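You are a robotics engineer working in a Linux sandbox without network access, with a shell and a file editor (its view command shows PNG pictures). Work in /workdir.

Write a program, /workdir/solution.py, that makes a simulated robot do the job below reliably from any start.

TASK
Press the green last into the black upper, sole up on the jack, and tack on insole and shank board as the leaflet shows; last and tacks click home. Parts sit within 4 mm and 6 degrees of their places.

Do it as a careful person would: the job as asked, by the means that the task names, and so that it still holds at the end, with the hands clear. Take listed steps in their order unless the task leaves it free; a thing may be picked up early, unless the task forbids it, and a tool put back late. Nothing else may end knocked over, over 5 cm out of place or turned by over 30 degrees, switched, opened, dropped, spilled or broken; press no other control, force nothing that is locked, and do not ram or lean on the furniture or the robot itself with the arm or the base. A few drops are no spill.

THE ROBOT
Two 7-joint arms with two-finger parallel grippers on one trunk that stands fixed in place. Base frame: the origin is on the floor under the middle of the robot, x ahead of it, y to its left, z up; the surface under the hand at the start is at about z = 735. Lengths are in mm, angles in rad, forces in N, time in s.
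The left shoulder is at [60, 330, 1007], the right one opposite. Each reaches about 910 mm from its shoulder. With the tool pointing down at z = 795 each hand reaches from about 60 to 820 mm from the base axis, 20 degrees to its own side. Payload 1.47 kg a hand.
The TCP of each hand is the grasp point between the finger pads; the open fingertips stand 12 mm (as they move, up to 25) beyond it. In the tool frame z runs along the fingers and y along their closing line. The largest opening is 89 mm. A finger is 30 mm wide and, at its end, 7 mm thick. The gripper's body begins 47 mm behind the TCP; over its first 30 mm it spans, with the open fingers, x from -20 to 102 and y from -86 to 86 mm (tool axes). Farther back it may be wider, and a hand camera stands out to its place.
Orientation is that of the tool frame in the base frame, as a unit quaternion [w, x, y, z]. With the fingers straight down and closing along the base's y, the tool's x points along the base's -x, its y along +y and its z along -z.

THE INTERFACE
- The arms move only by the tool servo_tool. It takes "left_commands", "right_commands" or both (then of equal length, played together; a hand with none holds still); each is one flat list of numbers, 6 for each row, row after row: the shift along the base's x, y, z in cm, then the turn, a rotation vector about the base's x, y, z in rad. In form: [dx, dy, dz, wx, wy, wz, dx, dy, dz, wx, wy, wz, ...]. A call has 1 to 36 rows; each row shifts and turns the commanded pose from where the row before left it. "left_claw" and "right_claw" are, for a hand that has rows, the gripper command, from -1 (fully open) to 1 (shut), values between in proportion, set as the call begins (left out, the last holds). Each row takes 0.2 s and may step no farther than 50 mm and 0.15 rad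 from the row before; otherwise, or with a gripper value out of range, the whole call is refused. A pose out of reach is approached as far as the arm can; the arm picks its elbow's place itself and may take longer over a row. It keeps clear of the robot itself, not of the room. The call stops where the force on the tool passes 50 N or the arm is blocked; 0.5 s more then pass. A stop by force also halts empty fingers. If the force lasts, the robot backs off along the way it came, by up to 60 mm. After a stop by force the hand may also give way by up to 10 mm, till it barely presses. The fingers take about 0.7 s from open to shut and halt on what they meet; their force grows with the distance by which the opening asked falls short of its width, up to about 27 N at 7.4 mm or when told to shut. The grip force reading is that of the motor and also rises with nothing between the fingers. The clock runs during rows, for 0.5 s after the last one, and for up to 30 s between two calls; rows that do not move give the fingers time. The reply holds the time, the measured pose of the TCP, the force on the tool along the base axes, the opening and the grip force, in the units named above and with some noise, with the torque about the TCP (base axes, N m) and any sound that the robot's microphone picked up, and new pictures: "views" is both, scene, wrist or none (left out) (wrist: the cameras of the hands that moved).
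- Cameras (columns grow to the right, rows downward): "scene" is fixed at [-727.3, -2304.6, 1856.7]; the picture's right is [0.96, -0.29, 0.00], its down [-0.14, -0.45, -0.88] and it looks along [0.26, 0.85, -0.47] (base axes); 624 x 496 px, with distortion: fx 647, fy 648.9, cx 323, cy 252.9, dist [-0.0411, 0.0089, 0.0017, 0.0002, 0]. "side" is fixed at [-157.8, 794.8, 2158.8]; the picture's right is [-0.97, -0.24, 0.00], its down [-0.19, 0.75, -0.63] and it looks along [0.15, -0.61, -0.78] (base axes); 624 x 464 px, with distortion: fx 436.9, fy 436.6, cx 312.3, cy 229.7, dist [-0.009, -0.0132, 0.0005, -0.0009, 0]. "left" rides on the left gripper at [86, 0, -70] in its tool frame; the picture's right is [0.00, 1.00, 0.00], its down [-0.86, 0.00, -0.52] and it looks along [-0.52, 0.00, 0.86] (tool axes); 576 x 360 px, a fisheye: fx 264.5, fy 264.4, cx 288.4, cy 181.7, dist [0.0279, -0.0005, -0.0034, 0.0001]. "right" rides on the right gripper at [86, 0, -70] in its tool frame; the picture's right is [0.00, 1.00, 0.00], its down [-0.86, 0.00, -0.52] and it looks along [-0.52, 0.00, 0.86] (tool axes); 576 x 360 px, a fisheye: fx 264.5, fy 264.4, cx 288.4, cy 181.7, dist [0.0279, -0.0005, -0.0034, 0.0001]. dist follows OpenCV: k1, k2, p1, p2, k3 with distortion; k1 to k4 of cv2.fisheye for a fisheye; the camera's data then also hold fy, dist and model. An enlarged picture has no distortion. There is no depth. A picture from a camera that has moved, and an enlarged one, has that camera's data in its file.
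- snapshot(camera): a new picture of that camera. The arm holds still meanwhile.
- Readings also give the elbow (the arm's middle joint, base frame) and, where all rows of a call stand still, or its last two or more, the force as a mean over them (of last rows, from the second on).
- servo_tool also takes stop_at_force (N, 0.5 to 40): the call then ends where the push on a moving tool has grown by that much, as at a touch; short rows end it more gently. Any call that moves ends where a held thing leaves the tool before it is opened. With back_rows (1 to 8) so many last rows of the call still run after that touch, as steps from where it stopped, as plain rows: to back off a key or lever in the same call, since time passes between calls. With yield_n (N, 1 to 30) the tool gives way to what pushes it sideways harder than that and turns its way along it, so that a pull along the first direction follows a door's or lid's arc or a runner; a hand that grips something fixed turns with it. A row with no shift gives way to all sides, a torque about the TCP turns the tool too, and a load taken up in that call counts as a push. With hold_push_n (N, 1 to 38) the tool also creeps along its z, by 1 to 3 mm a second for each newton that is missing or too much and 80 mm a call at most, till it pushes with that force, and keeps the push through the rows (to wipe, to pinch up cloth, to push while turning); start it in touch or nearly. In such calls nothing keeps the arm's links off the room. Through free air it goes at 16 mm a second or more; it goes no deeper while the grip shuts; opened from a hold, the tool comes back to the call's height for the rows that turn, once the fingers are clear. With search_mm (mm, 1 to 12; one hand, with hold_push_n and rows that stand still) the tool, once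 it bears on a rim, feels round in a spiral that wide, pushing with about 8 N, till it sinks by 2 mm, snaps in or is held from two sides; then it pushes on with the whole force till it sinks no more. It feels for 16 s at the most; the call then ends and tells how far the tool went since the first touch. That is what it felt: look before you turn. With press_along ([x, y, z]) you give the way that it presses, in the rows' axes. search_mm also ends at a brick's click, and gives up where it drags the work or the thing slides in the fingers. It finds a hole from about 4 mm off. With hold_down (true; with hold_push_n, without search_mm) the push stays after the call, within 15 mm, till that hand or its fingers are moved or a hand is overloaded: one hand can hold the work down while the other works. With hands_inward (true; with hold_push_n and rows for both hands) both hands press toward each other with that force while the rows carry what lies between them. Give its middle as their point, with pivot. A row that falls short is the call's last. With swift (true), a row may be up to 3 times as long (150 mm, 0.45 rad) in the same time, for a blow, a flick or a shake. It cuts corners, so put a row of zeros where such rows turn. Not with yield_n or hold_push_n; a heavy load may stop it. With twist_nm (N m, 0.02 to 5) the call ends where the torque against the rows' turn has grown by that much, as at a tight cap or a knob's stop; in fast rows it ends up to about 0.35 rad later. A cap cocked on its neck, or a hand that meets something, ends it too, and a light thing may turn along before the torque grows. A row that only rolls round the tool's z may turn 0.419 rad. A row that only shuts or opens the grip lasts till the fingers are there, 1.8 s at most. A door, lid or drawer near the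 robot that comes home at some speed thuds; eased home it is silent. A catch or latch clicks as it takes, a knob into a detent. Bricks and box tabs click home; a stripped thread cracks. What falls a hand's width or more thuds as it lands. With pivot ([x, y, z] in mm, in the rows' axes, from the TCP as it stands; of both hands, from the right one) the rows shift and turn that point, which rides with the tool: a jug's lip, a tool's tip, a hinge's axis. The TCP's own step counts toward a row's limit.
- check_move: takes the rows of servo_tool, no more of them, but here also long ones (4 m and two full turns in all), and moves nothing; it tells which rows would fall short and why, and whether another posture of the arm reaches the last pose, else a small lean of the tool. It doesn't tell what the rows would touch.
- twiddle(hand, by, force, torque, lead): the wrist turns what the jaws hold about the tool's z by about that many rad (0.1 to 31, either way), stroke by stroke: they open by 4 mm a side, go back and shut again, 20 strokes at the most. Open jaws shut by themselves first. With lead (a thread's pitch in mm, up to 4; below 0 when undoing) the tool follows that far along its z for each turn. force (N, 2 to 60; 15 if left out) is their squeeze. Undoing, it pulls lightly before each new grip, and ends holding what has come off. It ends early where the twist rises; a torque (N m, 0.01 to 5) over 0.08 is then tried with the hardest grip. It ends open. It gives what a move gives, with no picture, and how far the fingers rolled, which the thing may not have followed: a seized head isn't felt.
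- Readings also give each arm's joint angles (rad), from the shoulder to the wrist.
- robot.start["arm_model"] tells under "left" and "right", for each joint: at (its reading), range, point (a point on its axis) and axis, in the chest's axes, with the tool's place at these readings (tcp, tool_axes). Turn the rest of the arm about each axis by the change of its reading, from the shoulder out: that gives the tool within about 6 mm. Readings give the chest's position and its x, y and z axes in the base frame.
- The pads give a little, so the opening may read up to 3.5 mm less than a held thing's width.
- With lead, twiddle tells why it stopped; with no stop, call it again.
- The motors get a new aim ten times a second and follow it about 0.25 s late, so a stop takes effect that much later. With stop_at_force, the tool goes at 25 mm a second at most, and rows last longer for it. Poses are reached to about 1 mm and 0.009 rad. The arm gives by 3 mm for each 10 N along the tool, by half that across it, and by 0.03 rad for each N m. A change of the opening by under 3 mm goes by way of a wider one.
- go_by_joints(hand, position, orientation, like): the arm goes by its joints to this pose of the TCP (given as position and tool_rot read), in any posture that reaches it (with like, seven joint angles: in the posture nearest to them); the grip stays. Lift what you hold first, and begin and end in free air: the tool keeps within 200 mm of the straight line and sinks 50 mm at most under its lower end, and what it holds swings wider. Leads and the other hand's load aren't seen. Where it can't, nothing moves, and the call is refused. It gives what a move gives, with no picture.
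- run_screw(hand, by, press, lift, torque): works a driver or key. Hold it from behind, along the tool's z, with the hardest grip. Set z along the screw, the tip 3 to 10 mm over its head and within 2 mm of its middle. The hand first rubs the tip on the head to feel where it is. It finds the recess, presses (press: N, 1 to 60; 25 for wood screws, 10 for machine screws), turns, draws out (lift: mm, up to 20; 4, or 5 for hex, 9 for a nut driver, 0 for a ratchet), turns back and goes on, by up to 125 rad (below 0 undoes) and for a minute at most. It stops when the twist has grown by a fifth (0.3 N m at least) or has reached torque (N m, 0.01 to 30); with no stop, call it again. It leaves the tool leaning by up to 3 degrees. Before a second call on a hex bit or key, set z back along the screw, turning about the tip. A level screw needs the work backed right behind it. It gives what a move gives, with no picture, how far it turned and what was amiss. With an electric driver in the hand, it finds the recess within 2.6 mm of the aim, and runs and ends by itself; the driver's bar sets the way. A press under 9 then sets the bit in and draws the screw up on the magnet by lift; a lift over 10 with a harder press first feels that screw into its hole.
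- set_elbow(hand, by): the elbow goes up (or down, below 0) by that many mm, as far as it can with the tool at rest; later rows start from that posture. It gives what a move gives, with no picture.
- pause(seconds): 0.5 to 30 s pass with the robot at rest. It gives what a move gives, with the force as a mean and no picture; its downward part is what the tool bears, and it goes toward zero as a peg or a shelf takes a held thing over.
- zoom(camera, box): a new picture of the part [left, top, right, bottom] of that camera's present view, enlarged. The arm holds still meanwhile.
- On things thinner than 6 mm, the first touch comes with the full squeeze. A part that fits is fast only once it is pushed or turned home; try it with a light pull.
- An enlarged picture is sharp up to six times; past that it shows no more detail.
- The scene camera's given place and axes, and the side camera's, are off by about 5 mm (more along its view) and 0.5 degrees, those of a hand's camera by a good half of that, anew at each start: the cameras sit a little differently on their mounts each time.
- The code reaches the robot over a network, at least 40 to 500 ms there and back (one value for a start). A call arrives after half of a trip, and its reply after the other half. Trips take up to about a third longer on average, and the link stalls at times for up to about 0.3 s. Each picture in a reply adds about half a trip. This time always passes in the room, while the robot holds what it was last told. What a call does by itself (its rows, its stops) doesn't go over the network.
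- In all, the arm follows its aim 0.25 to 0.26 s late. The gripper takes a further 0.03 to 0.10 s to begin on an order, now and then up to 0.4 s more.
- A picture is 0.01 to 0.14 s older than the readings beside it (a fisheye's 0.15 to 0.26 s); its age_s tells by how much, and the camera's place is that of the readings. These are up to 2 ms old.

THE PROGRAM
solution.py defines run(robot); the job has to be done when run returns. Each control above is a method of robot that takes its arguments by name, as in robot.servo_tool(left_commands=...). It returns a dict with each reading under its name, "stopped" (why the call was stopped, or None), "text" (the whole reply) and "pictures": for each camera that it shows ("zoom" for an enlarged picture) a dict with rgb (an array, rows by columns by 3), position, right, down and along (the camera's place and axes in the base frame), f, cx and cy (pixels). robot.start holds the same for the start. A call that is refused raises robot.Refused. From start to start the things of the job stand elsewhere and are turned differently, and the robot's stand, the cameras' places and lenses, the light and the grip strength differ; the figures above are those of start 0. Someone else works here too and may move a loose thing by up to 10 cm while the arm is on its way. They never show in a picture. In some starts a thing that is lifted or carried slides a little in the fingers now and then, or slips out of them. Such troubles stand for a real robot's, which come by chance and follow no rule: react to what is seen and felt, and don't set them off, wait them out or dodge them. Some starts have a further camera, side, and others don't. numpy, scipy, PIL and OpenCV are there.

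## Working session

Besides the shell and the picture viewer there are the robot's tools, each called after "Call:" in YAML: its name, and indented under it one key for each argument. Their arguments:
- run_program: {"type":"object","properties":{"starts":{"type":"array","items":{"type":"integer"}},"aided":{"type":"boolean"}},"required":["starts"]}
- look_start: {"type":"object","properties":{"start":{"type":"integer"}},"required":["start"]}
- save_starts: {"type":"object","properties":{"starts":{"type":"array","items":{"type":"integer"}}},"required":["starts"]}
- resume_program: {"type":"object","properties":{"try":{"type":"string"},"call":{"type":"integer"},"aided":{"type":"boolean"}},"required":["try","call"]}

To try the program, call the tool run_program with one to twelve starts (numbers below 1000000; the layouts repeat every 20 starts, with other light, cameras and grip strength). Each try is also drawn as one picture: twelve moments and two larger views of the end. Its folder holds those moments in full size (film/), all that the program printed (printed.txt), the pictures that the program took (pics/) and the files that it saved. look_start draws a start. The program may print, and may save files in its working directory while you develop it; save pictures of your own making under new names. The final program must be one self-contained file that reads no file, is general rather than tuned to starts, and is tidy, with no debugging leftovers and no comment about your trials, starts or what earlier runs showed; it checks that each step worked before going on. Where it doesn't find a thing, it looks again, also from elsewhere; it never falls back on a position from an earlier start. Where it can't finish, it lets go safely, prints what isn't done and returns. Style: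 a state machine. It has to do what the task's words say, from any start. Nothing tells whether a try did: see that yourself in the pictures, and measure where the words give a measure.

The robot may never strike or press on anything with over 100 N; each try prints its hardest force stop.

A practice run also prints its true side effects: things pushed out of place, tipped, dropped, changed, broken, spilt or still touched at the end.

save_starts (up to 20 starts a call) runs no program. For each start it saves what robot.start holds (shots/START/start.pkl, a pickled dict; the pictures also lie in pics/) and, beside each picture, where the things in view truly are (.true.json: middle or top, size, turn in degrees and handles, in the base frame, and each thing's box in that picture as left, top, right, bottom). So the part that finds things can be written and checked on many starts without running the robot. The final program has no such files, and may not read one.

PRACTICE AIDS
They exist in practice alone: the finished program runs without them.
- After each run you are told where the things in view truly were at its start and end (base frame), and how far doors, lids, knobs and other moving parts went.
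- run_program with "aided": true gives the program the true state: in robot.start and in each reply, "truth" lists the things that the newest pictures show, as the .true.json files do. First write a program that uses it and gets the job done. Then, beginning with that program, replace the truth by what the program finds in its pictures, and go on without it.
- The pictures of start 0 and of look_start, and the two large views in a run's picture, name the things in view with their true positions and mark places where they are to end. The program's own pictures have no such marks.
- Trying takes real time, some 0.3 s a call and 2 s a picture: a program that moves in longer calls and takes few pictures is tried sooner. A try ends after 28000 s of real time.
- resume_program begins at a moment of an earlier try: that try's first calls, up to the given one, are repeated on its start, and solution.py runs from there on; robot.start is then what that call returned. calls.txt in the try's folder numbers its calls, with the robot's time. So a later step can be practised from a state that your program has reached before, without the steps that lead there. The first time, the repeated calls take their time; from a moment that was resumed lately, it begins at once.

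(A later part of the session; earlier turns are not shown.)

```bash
s=open('/workdir/src/24_finding.py').read()
old=s[s.index("def relief(view"):s.index("class Plan:")]
s=s.replace(old,'')
s=s.replace('''        self.points, self.grain = level_grid(middle, reach, grain), grain
        self.mat, self.white = (self.painted(views, name) for name in ("mat", "white"))
''','''        self.middle, self.points, self.grain = middle, level_grid(middle, reach, grain), grain
        self.mat, self.white = (self.painted(views, name) for name in ("mat", "white"))
''')
s=s.replace('''    def leaflets(self''','''    def screen(self, azimuth):
        """From 0 to 1, how much stands close by the middle toward this azimuth."""
        q = (self.points - self.middle) @ turn(Z, azimuth)
        return 1 - self.mat[(q[..., 0] > 11) & (q[..., 0] < 24) & (np.abs(q[..., 1]) < 10)].mean()

    def relief(self, view, tack):
        """What the view from above shows round a tack. It is all taken to be as high as the tack block."""
        q = tack.inv @ view.on_plane(view.project(self.points), tack.p, tack.R[:, 2])
        itself = (q[..., 0] > -HEAD - 2) & (q[..., 0] < PIN + 2) & (np.abs(q[..., 1]) < np.where(q[..., 0] < 2, FLANGE + 2, 3.5))
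        marked = np.uint8(~self.painted([view], "mat or its glow") & ~itself)
        return Prism(Pose(self.middle), cv2.morphologyEx(marked, cv2.MORPH_OPEN, disc(2)) > 0, self.grain, 24)

    def leaflets(self''')
open('/workdir/src/24_finding.py','w').write(s)
s=open('/workdir/src/21_sight.py').read()
s=s.replace('''    "green":''','''    "mat or its glow": ((-1.1, 0.5), (-0.07, 0.13), (-0.22, 0.06)),
    "green":''')
open('/workdir/src/21_sight.py','w').write(s)
s=open('/workdir/src/23_parts.py').read()
s=s.replace("self.give, self.take = give, take","self.give, self.take = np.array(give), np.array(take)")
old=s[s.index("        top = self.points[:, 2].max()"):s.index("\n\n# Where the TCP")]
s=s.replace(old,"        return [Block(pose, *np.transpose([self.points.min(0), self.points.max(0)]))]\n")
open('/workdir/src/23_parts.py','w').write(s)
E
cat > dev/dbg.py <<'E'


# ---- development only
import pickle as _pk, traceback as _tb, time as _tm
np.set_printoptions(precision=1,suppress=True,linewidth=200)
_n=[0]; _truth={}; _tag=['']; _job=[None]
_call=Cell.call
def _logged(self,control,**a):
    _n[0]+=1
    try: r=_call(self,control,**a)
    except Trouble as e: print('   [%d]'%_n[0],str(e)[:200]); raise
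    if r.get('truth') is not None and r.get('pictures'):
        seen={}
        for t in r['truth']: seen.setdefault(t['name'],[]).append(t)
        _truth.update(seen)
    snd=[l for l in r['text'].split('\n') if l.startswith('heard')]
    st=r['stopped'] or ''
    if 'as much as was asked' in st: st='touch %s'%[h.pose.p for h in self.arms if h.name+'_commands' in a][0]
    if st or snd: print('   [%d]'%_n[0],st[:120],*snd)
    return r
Cell.call=_logged
_pic=Arm.picture
def _saved(self,*a,**k):
    v=_pic(self,*a,**k); v.n=_n[0]; v.tag=_tag[0]; v.arm=self.name
    v.tools={h.name:(h.pose.p,h.pose.R,h.gap) for h in(self,self.other)}; v.truth=dict(_truth)
    d=dict(v.__dict__); d['tones']=None; d['given']=(v.given.p,v.given.R); d['pose']=(v.pose.p,v.pose.R); d['rgb']=cv2.imencode('.png',v.rgb)[1]
    _pk.dump(d,open('v%04d.pkl'%_n[0],'wb')); return v
Arm.picture=_saved
def ps(P): return 'None' if P is None else '%s r%s'%(P.p.round(1),np.degrees(rotvec(P.R)).round(1))
def psu(P): return '%s r%s'%(P.p.round(1),np.degrees(rotvec(P.R@DOWNWARD)).round(1))
def tr(*names):
    for n in names:
        for t in _truth.get(n,[]): print('   truth',n,t['centre'],t['yaw'],t['tilt'])
_NAMES={'upper':'moulded upper','last':'tack-holed last','insole':'punched insole','shank board':'shank board'}
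def _spy(name,fmt):
    f=globals()[name]
    def g(*a,**k):
        r=f(*a,**k); s=fmt(r,*a)
        if s: print('   [%d] %s'%(_n[0],name),s)
        return r
    globals()[name]=g
_spy('fit_shape',lambda r,s,*a: None if s is SPOOL else '%.2f mid %s %s'%(r[0],r[1]@s.middle,(ps if r[1].R[2,2]>-.5 else psu)(r[1])))
_spy('fit_holes',lambda r,s,*a: 'n%d %s miss %.2f'%(len(s),ps(r[0]),r[1]))
_spy('fit_mount',lambda r,s,*a: 'n%s %s miss %.2f'%([len(x) for x in s],ps(r[0]),r[1]))
_spy('fit_tack',lambda r,*a: 'None' if r is None else 'head %s az %.0f el %.0f'%(r@SPOOL.middle,heading(r.R[:,0]),np.degrees(np.arcsin(r.R[2,0]))))
_spy('fit_held_tack',lambda r,v,t,*a: 'None' if r is None else 'tip %s in tool %s askew %.1f'%(t@r@(PIN*X),r@(PIN*X),angle(t.R@r.R[:,0],-Z)))
_spy('triangulate',lambda r,*a: str(r) if _tag[0]=='DRIVE_TACK' else None)
_take=Arm.take
def _took(self,*a):
    try: _take(self,*a)
    finally: print('   [%d] take'%_n[0],self.name,self.pose.p,'gap %.1f asked %.1f'%(self.gap,self.asked))
Arm.take=_took
def _enc(o):
    if isinstance(o,(Pose,Block,Prism,Plan,View)): return ('obj',type(o).__name__,{k:_enc(v) for k,v in o.__dict__.items() if k!='tones'})
    if isinstance(o,(Shoe,Sheet,Tack)): return ('part',o.name)
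    if isinstance(o,Arm): return ('arm',o.name)
    if isinstance(o,Grip): return ('grip',[_enc(x) for x in o])
    if isinstance(o,dict): return ('dict',[(_enc(k),_enc(v)) for k,v in o.items()])
    if isinstance(o,(list,tuple)): return ('list',[_enc(x) for x in o])
    return ('raw',o)
def _dec(e,job):
    if e[0]=='obj':
        C=globals()[e[1]]; o=C.__new__(C); o.__dict__.update({k:_dec(v,job) for k,v in e[2].items()}); o.tones=None; return o
    if e[0]=='part': return [p for p in(STRAYS,UPPER,LAST,INSOLE,SHANK,*TACKS) if p.name==e[1]][0]
    if e[0]=='arm': return getattr(job,e[1])
    if e[0]=='grip': return Grip(*[_dec(x,job) for x in e[1]])
    if e[0]=='dict': return {_dec(k,job):_dec(v,job) for k,v in e[1]}
    if e[0]=='list': return [_dec(x,job) for x in e[1]]
    return e[1]
def _wrap(name):
    f=getattr(Job,name.lower())
    def g(self):
        _tag[0]=name; _job[0]=self
        if name!='NEXT': print('%d t%.0f %s'%(_n[0],self.cell.reply['time_s'],name),self.part.name if self.part else '')
        if name!='NEXT' and _n[0]:
            st={k:getattr(self,k) for k in('todo','uncalibrated','rounds','heads','seen','jack','seat','tack')}
            st['blocks']={k:v for k,v in self.blocks.items() if k!='jack'}
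            st['arms']=[(a.mount,a.grip,a.asked) for a in self.cell.arms]; st['state']=name
            st['mat']=None if self.plan is None else np.packbits(self.plan.mat)
            import zlib; open('s%04d.bin'%_n[0],'wb').write(zlib.compress(_pk.dumps(_enc(st))))
        try: return f(self)
        except Trouble: raise
        except Exception: print(_tb.format_exc()[-900:]); raise
        finally:
            if name.startswith(('CHECK','PRESS_LAST','PICK_S','SEAT','TURN')) and self.part: tr(*[_NAMES[p.name] for p in(UPPER,LAST,INSOLE,SHANK) if p.name==_was[0]])
            _was[0]=self.part.name if self.part else ''
    setattr(Job,name.lower(),g)
_was=['']
for _s in State:
    if _s is not State.DONE: _wrap(_s.name)
def resume(robot,blob,n,state=None,stop=None):
    import zlib,base64
    job=Job(robot); st=_dec(_pk.loads(zlib.decompress(base64.b64decode(blob))),job); _n[0]=n
    for k in('todo','uncalibrated','rounds','heads','seen','jack','seat','tack'): setattr(job,k,st[k])
    job.blocks.update(st['blocks']); job.blocks['jack']=jack_blocks(job.jack); job.cell.still=False
    for a,(m,g,k) in zip(job.cell.arms,st['arms']): a.mount,a.grip,a.asked=m,g,k
    P=Plan.__new__(Plan); P.middle=np.array([560,0,BENCH]); P.grain=4.; P.points=level_grid(P.middle,620,4.); P.mat=np.unpackbits(st['mat'])[:311*311].reshape(311,311)>0
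    job.plan=P
    if isinstance(job.part,Tack): job.views=[None]
    first_state=getattr(job,(state or st['state']).lower()); job.survey=first_state
    if stop: setattr(job,stop.lower(),lambda:State.DONE)
    job.run()
E
cat > dev/build.sh <<'E'
#!/bin/bash
# build.sh [final | RUN CALL [STATE [STOP]]]
cd /workdir
if [ "$1" = final ]; then cat src/*.py > solution.py
else cat src/*.py dev/dbg.py > solution.py
  if [ -n "$1" ]; then python - "$@" <<'P' >> solution.py
import sys,glob,base64
a=sys.argv[1:]+['','']; f=glob.glob('/workdir/runs/%s*/s%04d.bin'%(a[0],int(a[1])))[0]
print('def run(robot): resume(robot,%r,%d,%r,%r)'%(base64.b64encode(open(f,'rb').read()).decode(),int(a[1]),a[2] or None,a[3] or None))
P
  fi
fi
python -c "exec(open('/workdir/solution.py').read())" && wc -l solution.py
E
chmod +x dev/build.sh; ls src; dev/build.sh; python -m pyflakes solution.py 2>/dev/null | head
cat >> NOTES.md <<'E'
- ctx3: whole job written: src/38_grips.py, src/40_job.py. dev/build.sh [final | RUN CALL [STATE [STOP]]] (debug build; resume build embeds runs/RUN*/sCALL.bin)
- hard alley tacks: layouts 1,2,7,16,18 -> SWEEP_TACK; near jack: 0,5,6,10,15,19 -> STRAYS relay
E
```

```text
10_geometry.py
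20_shapes.py
21_sight.py
22_tables.py
22b_obstacles.py
23_parts.py
24_finding.py
25_hand.py
30_arm.py
35_cell.py
38_grips.py
40_job.py
1961 solution.py
```

```bash
cd /workdir && ls && cat dev/build.sh && wc -l src/* dev/dbg.py
```

```text
dev
pics
runs
shots
solution.py
src
start0
tab.py
tmp
#!/bin/bash
# build.sh [final | RUN CALL [STATE [STOP]]]
cd /workdir
if [ "$1" = final ]; then cat src/*.py > solution.py
else cat src/*.py dev/dbg.py > solution.py
  if [ -n "$1" ]; then python - "$@" <<'P' >> solution.py
import sys,glob,base64
a=sys.argv[1:]+['','']; f=glob.glob('/workdir/runs/%s*/s%04d.bin'%(a[0],int(a[1])))[0]
print('def run(robot): resume(robot,%r,%d,%r,%r)'%(base64.b64encode(open(f,'rb').read()).decode(),int(a[1]),a[2] or None,a[3] or None))
P
  fi
fi
python -c "exec(open('/workdir/solution.py').read())" && wc -l solution.py
  144 src/10_geometry.py
  156 src/20_shapes.py
  158 src/21_sight.py
   29 src/22_tables.py
   39 src/22b_obstacles.py
   94 src/23_parts.py
  184 src/24_finding.py
   50 src/25_hand.py
  316 src/30_arm.py
   29 src/35_cell.py
   50 src/38_grips.py
  610 src/40_job.py
  102 dev/dbg.py
 1961 total
```

```bash
cd /workdir && cat src/40_job.py
```

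```text
# ---------------------------------------------------------------- the job

State = enum.Enum("State", """SURVEY CALIBRATE NEXT PICK_SHOE TURN_SHOE SEAT_SHOE CHECK_UPPER PRESS_LAST PICK_SHEET LAY_SHEET
                              CHECK_SHEET FIND_TACK PICK_TACK SWEEP_TACK MOVE_TACK DRIVE_TACK PRESS_TACK INSPECT RECOVER
                              GIVE_UP DONE""")

STRAYS = Tack("clearing of the jack", 0, 0)  # tacks that lie where the shoe would cover them are first laid aside
ABOVE = [(0, 0), (12, 180), (25, 180)]
PATIENCE = 10  # troubles with one part before giving up


class Job:
    """Each state is a method that returns the next state, or raises Trouble, which leads to RECOVER."""

    def __init__(self, robot):
        self.cell = Cell(robot)
        self.left, self.right = self.cell.arms
        self.blocks = self.cell.blocks
        self.todo = [STRAYS, UPPER, LAST, INSOLE, SHANK, *TACKS]
        self.troubles = collections.Counter()
        self.uncalibrated = [self.right, self.left]
        self.views, self.rounds, self.heads, self.seen = [], 0, [], {}
        self.jack = self.plan = self.seat = self.tack = None

    def run(self):
        state = State.SURVEY
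        while state is not State.DONE:
            try:
                state = getattr(self, state.name.lower())()
            except (Trouble, ValueError, cv2.error) as trouble:
                print(f"{state.name}: {trouble}")
                state = State.DONE if state is State.GIVE_UP else State.RECOVER

    @property
    def part(self):
        return self.todo[0] if self.todo else None

    @property
    def holder(self):
        return next((arm for arm in self.cell.arms if arm.grip), None)

    def finished(self):
        print(f"done: {self.todo.pop(0).name}")
        return State.NEXT

    def next(self):
        if self.jack is None:
            return State.SURVEY
        if self.uncalibrated:
            return State.CALIBRATE
        if self.part is None:
            return State.INSPECT
        return {Shoe: State.PICK_SHOE, Sheet: State.PICK_SHEET, Tack: State.FIND_TACK}[type(self.part)]

    # -- looking round

    def look_round(self):
        """Wide views of the bench, from other places each time, and the spots in them that may be tacks."""
        shift = np.array([(0, 0, 0), (-70, 50, 0), (50, -60, 0)][self.rounds % 3])
        self.rounds, views = self.rounds + 1, []
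        for arm in self.cell.arms:
            arm.park()
        for arm, places in ((self.left, ((450, 400, 0), (680, 280, 25), (480, 170, 0))),
                            (self.right, ((450, -280, 0), (680, -120, 25), (480, -30, 0)))):
            for x, y, tilt in places:
                target = shift + [x, y, BENCH]
                if arm.aim(target, 400, [(tilt, 180), (tilt + 15, 180)]):
                    views.append(arm.picture(target, 400))
            arm.park()
        self.views, self.plan = views, Plan(views, np.array([560, 0, BENCH]), 620, 4.0)
        spots = [(np.linalg.norm(pixel - view.centre), view.on_plane(pixel, (BENCH + 10) * Z))
                 for view in views for pixel, _ in find_heads(view, BENCH)]
        self.heads = []
        for _, spot in sorted(spots, key=first):
            if all(np.linalg.norm(spot - other) > 15 for other in self.heads):
                self.heads.append(spot)

    def leads(self, pattern, level, least):
        """The poses at which the wide views show something like the pattern, best first."""
        if not self.views:
            self.look_round()
        found = [pattern.search(view, view.on_plane(view.centre, level * Z), 320) for view in self.views]
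        poses = []
        for score, pose in sorted(found, key=first, reverse=True):
            if score > least and all(pose.off(other)[0] > 40 for other in poses):
                poses.append(pose)
        return poses

    def places(self, part):
        """Where to look for a shoe or a sheet: first where it was last seen, then by the wide views."""
        if part in self.seen:
            yield self.seen.pop(part)
        if isinstance(part, Sheet):
            yield from self.leads(part.pattern, BENCH + RAILS + THICK, 0.55)
        else:
            yield from (pose for pose in self.leads(part.pattern, BENCH, 0.4) if pose.off(self.jack)[0] > 45)

    def survey(self):
        """Finds the jack and what stands in the arms' way. Till then the bench is taken to be full of things."""
        self.blocks["bench"] = [Block(Pose(), (150, 1100), (-1000, 1000), (0, BENCH + 90))]
        self.blocks["leaflets"] = [Block(Pose(BENCH * Z), (540, 1100), (-1000, 1000), (0, 270), LEAN)]
        for rough in self.leads(JACK, BENCH, 0.45):
            self.blocks["leaflets"] = self.plan.leaflets(rough.p[0] + 130) or self.blocks["leaflets"]
            view = self.left.look(rough.p, 170, 300, ABOVE)[0]
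            score, jack = JACK.search(view, rough.p, 25, heading(rough.R[:, 0]), 12)
            if score > 0.55:
                break
        else:
            raise Trouble("the jack is not in sight")
        self.jack, self.blocks["jack"] = jack, jack_blocks(jack)
        for shoe in (UPPER, LAST):
            for rough in itertools.islice(self.places(shoe), 1):
                self.seen[shoe] = rough
                self.blocks[shoe] = shoe.blocks(shoe.resting(rough.p, heading(rough.R[:, 0]), 180))
        self.blocks["bench"] = [Block(Pose(), (150, 1100), (-1000, 1000), (0, BENCH + 25))]
        self.left.park()
        return State.NEXT

    def calibrate(self):
        """Learns how a camera sits on its hand, from the holes of the two sheets seen from many sides."""
        arm, sheets = self.uncalibrated[0], {}
        for sheet in (INSOLE, SHANK):
            for rough in itertools.islice(self.places(sheet), 1):
                self.seen[sheet], sheets[sheet] = rough, []
        if INSOLE not in sheets:
            raise Trouble("the insole is not in sight")
        target = self.seen[INSOLE] @ [-10, -35, 0]
        for tilt, azimuth, distance, roll in ((0, 0, 300, 0), (35, 90, 240, 0), (30, 135, 240, 70), (35, 180, 240, -60),
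                                              (30, -90, 240, 0), (0, 0, 200, 0), (25, 0, 240, 0)):
            directions = [(tilt, azimuth * arm.side), (tilt - 12, azimuth * arm.side)]
            if arm.aim(target, distance, directions, rolls=arm.side * np.array([roll, roll / 2, 30, -30])):
                view = arm.picture(target, 125)
                for sheet, sightings in sheets.items():
                    rough = self.seen[sheet]
                    score, pose = sheet.pattern.best(view, rough.p, 20, 1.5, [heading(rough.R[:, 0])])
                    sightings += sight_holes([view], pose, sheet.holes, 5) if score > 0.55 else []
        arm.park()
        sheets = {sheet: sightings for sheet, sightings in sheets.items() if len(sightings) >= 3 * len(sheet.holes)}
        if INSOLE not in sheets:
            raise Trouble("the insole's holes were seen too seldom")
        mount, miss = fit_mount(list(sheets.values()), [self.seen[sheet] for sheet in sheets])
        if miss > 0.5:
            raise Trouble(f"the views of the {arm.name} camera do not agree")
        self.uncalibrated.pop(0).mount = mount
        return State.NEXT

    # -- upper and last

    def find_shoe(self, shoe):
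        for rough in self.places(shoe):
            arm = self.cell.nearer(rough.p)[0]
            arm.other.park()
            views = arm.look(np.r_[rough.p[:2], BENCH + 35], 170, 310, ABOVE,
                             [(40, 90 * arm.side), (28, 90 * arm.side)], [(40, 180), (28, 180), (30, 135 * arm.side)])
            agree, pose = fit_lying_shoe(shoe, views, rough)
            if agree > 0.7:
                self.blocks[shoe] = shoe.blocks(pose)
                return pose
        raise Trouble(f"the {shoe.name} is not where it was seen")

    def measure_shoe(self, arm, *directions):
        """Fits the shoe in a hand to views from the other one, of which the first shows its profile."""
        shoe, held = arm.grip.part, arm.grip.held
        views = arm.other.look(arm.pose @ held @ shoe.solid.middle, 165, 300, *directions)
        swung = [arm.pose @ Pose(R=turn(Y, swing)) @ held for swing in range(-36, 37, 6)]
        guesses = arm.pose @ held, max(match_shoe(shoe, views[0], swung, 25), key=first)[1]
        agree, pose = max((fit_shape(shoe.solid, views, guess, [8, 8, 8, 5, 5, 5]) for guess in guesses), key=first)
        if agree < 0.55 or len(views) < 2:
            raise Trouble(f"the {shoe.name} cannot be made out in the {arm.name} hand")
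        arm.grip = arm.grip._replace(held=arm.pose.inv @ pose)

    def pick_shoe(self):
        """A shoe that stands on its sole is taken by the left hand, to be turned over."""
        shoe = self.part
        pose = self.find_shoe(shoe)
        if pose.R[2, 2] > 0.9:
            arm, tools = self.left, [pose @ Pose(shoe.give, turn(Z, end) @ DOWNWARD) for end in (0, 180)]
        else:
            raise Trouble(f"the {shoe.name} lies on its side")
        arm.other.park()
        tool = next((t for t in tools if arm.reaches(t.shifted(70 * Z), 8) is not None), None)
        if tool is None:
            raise Trouble(f"the {shoe.name} is out of reach")
        arm.claw(OPEN)
        arm.travel(tool.shifted(70 * Z))
        agree, now = fit_shape(shoe.solid, [arm.picture(pose.p, 170)], pose, [4, 4, 0.3, 0.3, 0.3, 3], reach=(8, 4, 3))
        if agree < 0.45 or now.off(pose)[0] > 6:
            raise Trouble(f"the {shoe.name} has been moved")
        if arm.feel(tool, 6, step=8):
            raise Trouble(f"the fingers met something on their way to the {shoe.name}")
        arm.take(shoe, pose, 0)
        del self.blocks[shoe]
        arm.rise(120)
        return State.TURN_SHOE

    def turn_shoe(self):
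        """The left hand holds the shoe out on its side, and the right one takes it by the sole."""
        shoe, giver, taker = self.part, self.left, self.right
        source = giver.grip.source
        offers = [Pose([x, y, z], turn(X, -90)) for z in (960, 990) for y in (source.p[1] - 70, 90, 30)
                  for x in (np.clip(source.p[0], 420, 520), 470)]
        for offer in offers:
            if (giver.reaches(offer @ giver.grip.held.inv, 20) is not None
                    and all(taker.posture(offer @ Pose(shoe.take - back * Z)) is not None for back in (0, 90))):
                break
        else:
            raise Trouble(f"there is no room to turn the {shoe.name} over")
        giver.carry(offer @ giver.grip.held.inv)
        taker.claw(OPEN)
        self.measure_shoe(giver, [(25, -90), (38, -90)], [(75, -90), (62, -90), (70, -120)])
        if (giver.pose @ giver.grip.held).off(offer)[1] > 5:
            giver.glide(offer @ giver.grip.held.inv, step=15, swing=0.06)
        pose = giver.pose @ giver.grip.held
        tool = pose @ Pose(shoe.take)
        taker.travel(tool @ Pose(-80 * Z))
        if taker.feel(tool, 6, step=8):
            raise Trouble(f"the right hand met the {shoe.name} too soon")
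        taker.take(shoe, pose, 0, source)
        giver.release(OPEN)
        giver.glide(giver.pose @ Pose(-110 * Z), step=25)
        giver.park()
        return State.SEAT_SHOE

    def seat_shoe(self):
        """Lowers the upper onto the jack, or the last into the upper till the fingers meet its rim."""
        shoe, arm, goal = self.part, self.right, self.jack @ SHOE_ON_JACK
        arm.carry(goal.shifted(120 * Z) @ arm.grip.held.inv)
        self.measure_shoe(arm, [(80, 90), (68, 90)], [(50, 90), (50, 120)])
        tool = goal @ arm.grip.held.inv
        arm.glide(tool.shifted(110 * Z), step=15, swing=0.06)
        arm.trim(tool.shifted(110 * Z))
        arm.feel(tool.shifted(-4 * Z), 4, step=6)
        if arm.pose.p[2] - tool.p[2] > (8 if shoe is UPPER else 32):
            raise Trouble(f"the {shoe.name} met something {arm.pose.p[2] - tool.p[2]:.0f} mm over its seat")
        arm.release(OPEN)
        self.blocks["shoe"] = UPPER.blocks(goal)
        arm.rise(70)
        return State.CHECK_UPPER if shoe is UPPER else State.PRESS_LAST

    def check_upper(self):
        goal = self.jack @ SHOE_ON_JACK
        self.right.park()
        views = self.left.look(goal @ [0, 0, 30], 165, 300, [(55, 90), (45, 120)], ABOVE)
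        agree, pose = fit_shape(UPPER.solid, views, goal, [5, 5, 3, 3, 3, 3])
        far, turned = pose.off(goal)
        if agree < 0.55 or far > 6 or turned > 6:
            raise Trouble("the upper does not sit on the jack")
        return self.finished()

    def measure_holes(self, holes, pose):
        """The pose of the last or of a sheet on it, by its holes: seen from above and from the left."""
        target = pose @ [-10, 0, 0]
        views = self.right.look(target, 105, 220, ABOVE) + self.left.look(target, 105, 260, [(50, 90), (50, 120), (60, 90)])
        sightings = sight_holes(views, pose, holes, 9)
        if len(sightings) > len(holes):
            pose, miss = fit_holes(sightings, pose, rise=4, tilt=1.5)
            if miss < 1.2:
                return pose
        raise Trouble(f"the holes of the {self.part.name} do not show where they should")

    def press_last(self):
        arm, seat = self.right, self.jack @ SEAT_ON_JACK
        tool = seat @ Pose([-45, 0, tip_reach(0)], DOWNWARD)
        arm.claw(0)
        arm.carry(tool.shifted(45 * Z))
        clicked = arm.press(tool.shifted(-10 * Z))
        arm.rise(60)
        arm.claw(OPEN)
        self.seat = self.measure_holes(LAST_HOLES, seat)
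        if not clicked and self.seat.p[2] > seat.p[2] + 2:
            raise Trouble("the last has not gone home")
        return self.finished()

    # -- insole and shank board

    def find_sheet(self, sheet):
        for rough in self.places(sheet):
            views = self.right.look(rough @ sheet.points.mean(0), 145, 260, ABOVE, [(30, -90), (30, 180), (30, -135)])
            score, pose = sheet.pattern.search(views[0], rough.p, 30, heading(rough.R[:, 0]), 12)
            sightings = sight_holes(views, pose, sheet.holes, 10) if score > 0.6 else []
            if len(sightings) > len(sheet.holes):
                pose, miss = fit_holes(sightings, pose, rise=15, tilt=2)
                if miss < 1.2:
                    return pose
        raise Trouble(f"the {sheet.name} is not where it was seen")

    def pick_sheet(self):
        """Takes the sheet by its edges with a light squeeze, the fingertips a little below it."""
        sheet, arm = self.part, self.right
        pose = self.find_sheet(sheet)
        tool = pose @ Pose([sheet.GRIP, sheet.centre, tip_reach(sheet.width) - THICK - 2.5], DOWNWARD)
        arm.claw(sheet.width + 16)
        arm.travel(tool.shifted(60 * Z))
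        arm.glide(tool.shifted(14 * Z), step=15)
        if find_hole(arm.picture(pose.p, 22), pose.p, 3) is None:
            raise Trouble(f"the {sheet.name} has been moved")
        if not arm.feel(tool, 2, step=3):
            arm.trim(tool)
        elif arm.pose.p[2] > tool.p[2] + 4:
< truncated lines 302-305 >
... 60 - arm.pose.p[2] + tip_reach(arm.gap)), step=30)
        return State.LAY_SHEET

    def lay_sheet(self):
        """Brings the sheet's holes over those of the last, sets it down and lets go."""
        sheet, arm, goal = self.part, self.right, self.seat @ self.part.on_seat
        held = arm.grip.held
        arm.carry(goal.shifted(45 * Z) @ held.inv)
        self.left.aim(goal @ [-10, 0, 0], 260, [(55, 90), (55, 120), (65, 90)])
        arm.glide(goal.shifted(16 * Z) @ held.inv, step=15)
        for leeway in (12, 3, 3, 3):
            pose = arm.pose @ held
            sightings = sight_holes([self.left.picture(pose @ [-10, 0, 0], 105)], pose, sheet.holes, leeway)
            for hole in sheet.holes[:2]:
                sightings += sight_holes([arm.picture(pose @ hole, 16 + leeway)], pose, [hole], leeway)
            if len(sightings) < 3:
                raise Trouble(f"the {sheet.name} cannot be made out in the hand")
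            pose, miss = fit_holes(sightings, pose, rise=2, tilt=2)
            if miss > 1.5:
                raise Trouble(f"the holes of the {sheet.name} do not fit together")
            held = arm.pose.inv @ pose
            if leeway < 12 and np.linalg.norm((pose @ sheet.holes - goal @ sheet.holes)[:, :2], axis=1).max() < 0.7:
                break
            arm.trim(goal.shifted(6 * Z) @ held.inv)
        if arm.feel(arm.pose.shifted(-9 * Z), 2, step=1.5):
            arm.rise(0.6)
        arm.release(arm.gap + 12)
        arm.rise(60)
        arm.claw(OPEN)
        return State.CHECK_SHEET

    def check_sheet(self):
        sheet, goal = self.part, self.seat @ self.part.on_seat
        pose = self.measure_holes(sheet.holes, goal)
        miss = np.linalg.norm((pose @ sheet.holes - goal @ sheet.holes)[:, :2], axis=1).max()
        if miss > 2.5:
            self.seen[sheet] = pose
            raise Trouble(f"the {sheet.name} lies {miss:.1f} mm off")
        return self.finished()

    # -- tacks

    def loose_heads(self):
        """The spots that may be loose tacks: not printed on a leaflet and, while clearing the jack, close to it."""
        spots = [p for p in self.heads if not any(block.shades(p) for block in self.blocks["leaflets"])]
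        if self.part is STRAYS:
            return [p for p in spots if self.blocks["jack"][0].distance(p[None])[0] < 40]
        return spots

    def find_tack(self):
        """Looks closely at one spot: from above, which also shows what stands round the tack, and from its side."""
        if self.part is STRAYS and self.views and not self.loose_heads():
            return self.finished()
        if not (self.views and self.loose_heads()):
            self.look_round()
            if not self.loose_heads() and self.part is not STRAYS:
                raise Trouble("no loose tack is in sight")
            return State.FIND_TACK
        spot = self.loose_heads()[0]
        self.heads = [p for p in self.heads if p is not spot]
        self.blocks.pop("relief", None)
        for arm in self.cell.nearer(spot):
            arm.other.park()
            arm.claw(OPEN)
            if arm.aim(spot, 230, ABOVE):
                break
        else:
            return State.FIND_TACK
        wide = arm.picture(spot, 135)
        head = find_head(wide, spot, 70)
        if head is None:
            return State.FIND_TACK
        spot = wide.on_plane(head[0], spot)
        if angle(wide.pose.p - spot, Z) > 8 and arm.aim(spot, 230, ABOVE):
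            wide = arm.picture(spot, 135)
        above, plan = arm.picture(spot, 42), Plan([wide], np.r_[spot[:2], BENCH], 130, 0.6)
        for azimuth in sorted(range(-180, 180, 45), key=lambda a: plan.screen(a) + abs(a - 120 * arm.side) / 1000)[:5]:
            if arm.aim(spot, 230, [(30, azimuth)]):
                tack = fit_tack([above, arm.picture(spot, 48)], spot, 22)
                if tack is not None:
                    break
        else:
            return State.FIND_TACK
        floor = (tack @ SPOOL.middle)[2] - FLANGE
        if floor < BENCH + 5:
            floor, self.blocks["relief"] = BENCH, [plan.relief(wide, tack)]
        elif self.blocks["jack"][0].distance(tack.p[None])[0] < 10:
            floor = BENCH + PLATE
        self.tack = tack, floor
        return State.PICK_TACK

    def room_for(self, tool, opening):
        """How far the hand stays from everything but the floor under its fingertips."""
        return self.cell.distance(tool.shifted(4.5 * Z) @ hand_points(int(opening)), without=["bench"]).min()

    def hover(self, tools):
        """An arm that can be at these poses and above them, with its posture over the first; or None."""
        for arm in self.cell.nearer(tools[0].p):
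            joints = arm.posture(tools[0].shifted(70 * Z))
            if joints is not None and arm.follow(tools, joints):
                return arm, joints
        return None

    def pick_tack(self):
        """Takes the tack so that it can be driven or, failing that, so that it can be laid somewhere better."""
        tack, floor = self.tack
        ways = [(self.room_for(way.tool, way.opening), way) for way in tack_ways(tack, floor)]
        ways = [(min(room, 4) - way.cost + 10 * (way.ready and self.part is not STRAYS), way) for room, way in ways if room > 2]
        for _, way in sorted(ways, key=first, reverse=True):
            found = self.hover([way.tool])
            if found:
                break
        else:
            return State.SWEEP_TACK
        arm, joints = found
        self.blocks.pop("relief", None)
        middle = tack @ SPOOL.middle
        self.heads.insert(0, middle)
        arm.other.park()
        arm.claw(way.opening)
        arm.travel(way.tool.shifted(70 * Z), joints)
        arm.glide(way.tool.shifted(26 * Z), step=15)
        arm.trim(way.tool.shifted(26 * Z))
        if find_head(arm.picture(middle, 25), middle, 4) is None:
            raise Trouble("the tack has been moved")
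        if tack.R[2, 0] < -0.9:
            arm.feel(way.tool, 2, step=3)
        elif arm.feel(way.tool.shifted(-2.5 * Z), 2, step=3):
            arm.rise(0.5)
        if arm.pose.p[2] > way.tool.p[2] + 4.5:
            raise Trouble("the fingers met something on their way to the tack")
        arm.take(self.part, tack, 0)
        arm.grip.held.p[1] = 0
        arm.rise(30, step=10)
        arm.rise(90)
        self.heads = [p for p in self.heads if np.linalg.norm((p - middle)[:2]) > 14]
        return State.DRIVE_TACK if way.ready and self.part is not STRAYS else State.MOVE_TACK

    def sweep_tack(self):
        """Pushes a tack that the fingers cannot get round out into the open."""
        tack, floor = self.tack
        strokes = tack_sweeps(tack, floor, lambda points: self.cell.distance(points, without=["bench"]))
        for (start, end), back in itertools.product(strokes[:40], (0, 180)):
            R = turn(Z, (heading(end - start) + 90) % 180 - 90 + back) @ DOWNWARD
            tools = [Pose(np.r_[p[:2], floor + 1.5 + tip_reach(SWEEP_GAP)], R) for p in np.linspace(start, end, 5)]
            found = min(self.room_for(tool, SWEEP_GAP) for tool in tools) > 1.5 and self.hover(tools)
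            if found:
                break
        else:
            raise Trouble("the fingers cannot get at the tack")
        arm, joints = found
        self.blocks.pop("relief", None)
        self.heads.insert(0, tack @ SPOOL.middle)
        arm.other.park()
        arm.claw(SWEEP_GAP)
        arm.travel(tools[0].shifted(70 * Z), joints)
        arm.glide(tools[0].shifted(26 * Z), step=15)
        arm.trim(tools[0].shifted(26 * Z))
        if arm.feel(tools[0], 2, step=3) and arm.pose.p[2] > tools[0].p[2] + 3:
            raise Trouble("the fingers met something on their way down beside the tack")
        arm.feel(tools[-1], 4, step=4)
        self.heads[0] = np.r_[(arm.pose.p + 25 * unit(end - start))[:2], floor + FLANGE]
        arm.glide(arm.pose.shifted(4 * Z - 3 * unit(end - start)))
        arm.rise(90)
        self.troubles[self.part] += 0.5
        return State.FIND_TACK if self.troubles[self.part] < PATIENCE else State.GIVE_UP

    def move_tack(self):
        """Lays the tack on a bare part of the bench, turned so that it can be taken ready for driving."""
        arm = self.holder
        held, source = arm.grip.held, arm.grip.source
        room = ndimage.distance_transform_edt(self.plan.mat) * self.plan.grain
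        spots = self.plan.points[::3, ::3][room[::3, ::3] > 30] + FLANGE * Z
        worth = np.minimum(room[::3, ::3][room[::3, ::3] > 30], 55) - np.linalg.norm(spots - source.p, axis=1) / 25
        free = (self.cell.distance(spots, without=["bench"]) > 55) & (cdist(spots, self.heads + [source.p]).min(1) > 50)
        for spot, yaw in itertools.product(spots[free][np.argsort(-worth[free])][:120:3], (180, 135, 225, 90, 270)):
            tack = tack_pose(spot, turn(Z, yaw) @ X)
            R = turn(Z, yaw - heading(source.R[:, 0])) @ (source @ held.inv).R
            tool = Pose(np.r_[(tack.p - R @ held.p)[:2], BENCH + tip_reach(arm.gap)], R)
            again = tack_ways(tack, BENCH)[0].tool
            if (min(self.room_for(tool, 26), self.room_for(again, 26)) > 20 and self.hover([again])
                    and all(arm.posture(tool.shifted(up * Z)) is not None for up in (0, 70))):
                break
        else:
            raise Trouble("there is no bare place for the tack")
        arm.travel(tool.shifted(70 * Z))
        arm.glide(tool.shifted(28 * Z), step=15)
        arm.set_down(tool.shifted(-3 * Z), 26)
        self.heads.insert(0, spot)
        self.troubles[self.part] += 0.5
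        return State.FIND_TACK if self.troubles[self.part] < PATIENCE else State.GIVE_UP

    def drive_tack(self):
        """Brings the pin over its hole, as both cameras see them, and pushes the tack home."""
        arm, hole = self.holder, self.seat @ self.part.hole
        held = arm.grip.held
        upright = held.R[2, 0] > 0.7

        def over(R, height):
            return Pose(hole + height * Z - R @ (held @ (PIN * X)), R)

        arm.other.park()
        for azimuth in arm.side * (np.array([0, 20, -20, 40, -40]) + (20 if upright else 90)):
            R = pin_down(held, azimuth)
            joints = arm.reaches(over(R, 50), 12)
            if joints is not None and arm.follow([over(R, -PIN)], joints):
                break
        else:
            raise Trouble("the hand cannot get over the hole")
        arm.travel(over(R, 50), joints)
        sides = [sorted((azimuth + by, azimuth - by), key=lambda a: np.cos(np.radians(a))) for by in (115, 135, 90, 60)]
        arm.glide(over(R, 18), step=15)
        if not arm.other.aim(hole + 10 * Z, 210, [(tilt, a) for tilt in (60, 50) for pair in sides for a in pair]):
            raise Trouble("the other camera cannot get a view of the hole")
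        arm.feel(over(R, 7), 2, step=3)
        for _ in range(5):
            views = [arm.picture(hole + 12 * Z, 24), arm.other.picture(hole + 12 * Z, 26)]
            held = fit_held_tack(views, arm.pose, held)
            pixels = [find_hole(view, hole, 4.5) for view in views]
            if held is None or any(pixel is None for pixel in pixels):
                raise Trouble("the pin or its hole cannot be made out")
            hole = triangulate(views, pixels)
            askew = angle(arm.pose.R @ held.R[:, 0], -Z)
            if askew < 6 and np.linalg.norm((arm.pose @ held @ (PIN * X) - hole)[:2]) < 0.7:
                break
            R = R if askew < 6 else pin_down(held, azimuth)
            arm.trim(over(R, 6))
        home = arm.pose.shifted((over(R, -PIN).p[2] - arm.pose.p[2]) * Z)
        clicks = self.cell.clicks
        arm.feel(home.shifted(-2 * Z), 5, step=2.5)
        if arm.pose.p[2] > home.p[2] + 8:
            raise Trouble(f"the pin stopped {arm.pose.p[2] - home.p[2]:.0f} mm short")
        clicked = self.cell.clicks > clicks or arm.press(home.shifted(-6 * Z))
        arm.release(28)
        arm.glide(arm.pose @ Pose(-45 * Z), step=15)
        arm.rise(50)
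        self.seat = self.seat.shifted((hole - self.seat @ self.part.hole) * [1, 1, 0])
        self.blocks[self.part] = [Block(Pose(hole), (-7, 7), (-7, 7), (0, 18))]
        return self.finished() if clicked else State.PRESS_TACK

    def press_tack(self):
        """Presses on the head of a tack that stands in its hole."""
        hole = self.seat @ self.part.hole
        tool = Pose(hole + (HEAD + tip_reach(0)) * Z, DOWNWARD)
        arm = self.hover([tool])[0]
        arm.other.park()
        arm.claw(0)
        arm.travel(tool.shifted(50 * Z))
        clicked = arm.press(tool.shifted(-8 * Z))
        proud = arm.pose.p[2] - tool.p[2]
        arm.rise(60)
        if not clicked and abs(proud) > 2:
            raise Trouble(f"the tack stands {proud:.0f} mm proud")
        return self.finished()

    # -- the end

    def inspect(self):
        """Sees that each tack's head sits on its sheet, and takes the hands away."""
        self.left.park()
        self.right.claw(OPEN)
        views = self.right.look(self.seat @ [-10, 0, 10], 115, 240, ABOVE, [(45, -90), (40, -135)])
        self.right.park()
        for tack in TACKS:
            middle = self.seat @ tack.hole + HEAD / 2 * Z
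            heads = [find_head(view, middle, 14) for view in views]
            if len(views) < 2 or any(head is None for head in heads):
                print(f"not seen in its place: {tack.name}")
            else:
                print(f"{tack.name}: {np.round(triangulate(views, [pixel for pixel, _ in heads]) - middle, 1)} mm from its place")
        return State.DONE

    def recover(self):
        """Draws the hands back. A hand that still holds its part tries again; otherwise the part is looked for anew."""
        self.troubles[self.part] += 1
        self.blocks.pop("relief", None)
        if self.troubles[self.part] > PATIENCE:
            return State.GIVE_UP
        for arm in self.cell.arms:
            if not arm.grip or not arm.holds():
                arm.withdraw()
        arm = self.holder
        if arm is None:
            self.views, self.seen = [], {}
            return State.NEXT
        arm.rise(40)
        arm.other.park()
        if isinstance(self.part, Shoe):
            return State.TURN_SHOE if arm is self.left else State.SEAT_SHOE
        return State.LAY_SHEET if isinstance(self.part, Sheet) else State.MOVE_TACK

    def give_up(self):
        """Puts down what is held where it was taken, and says what is left."""
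        print("not done:", ", ".join(part.name for part in self.todo) or "the last look")
        for arm in self.cell.arms:
            if arm.grip:
                R = frame(arm.pose.R[:, 0], -Z) if arm.pose.R[2, 2] < -0.5 else DOWNWARD
                tool = Pose(np.r_[arm.grip.source.p[:2], BENCH + 20], R)
                arm.travel(tool.shifted(170 * Z))
                arm.set_down(tool, OPEN)
            arm.park()
        return State.DONE


def run(robot):
    Job(robot).run()
```

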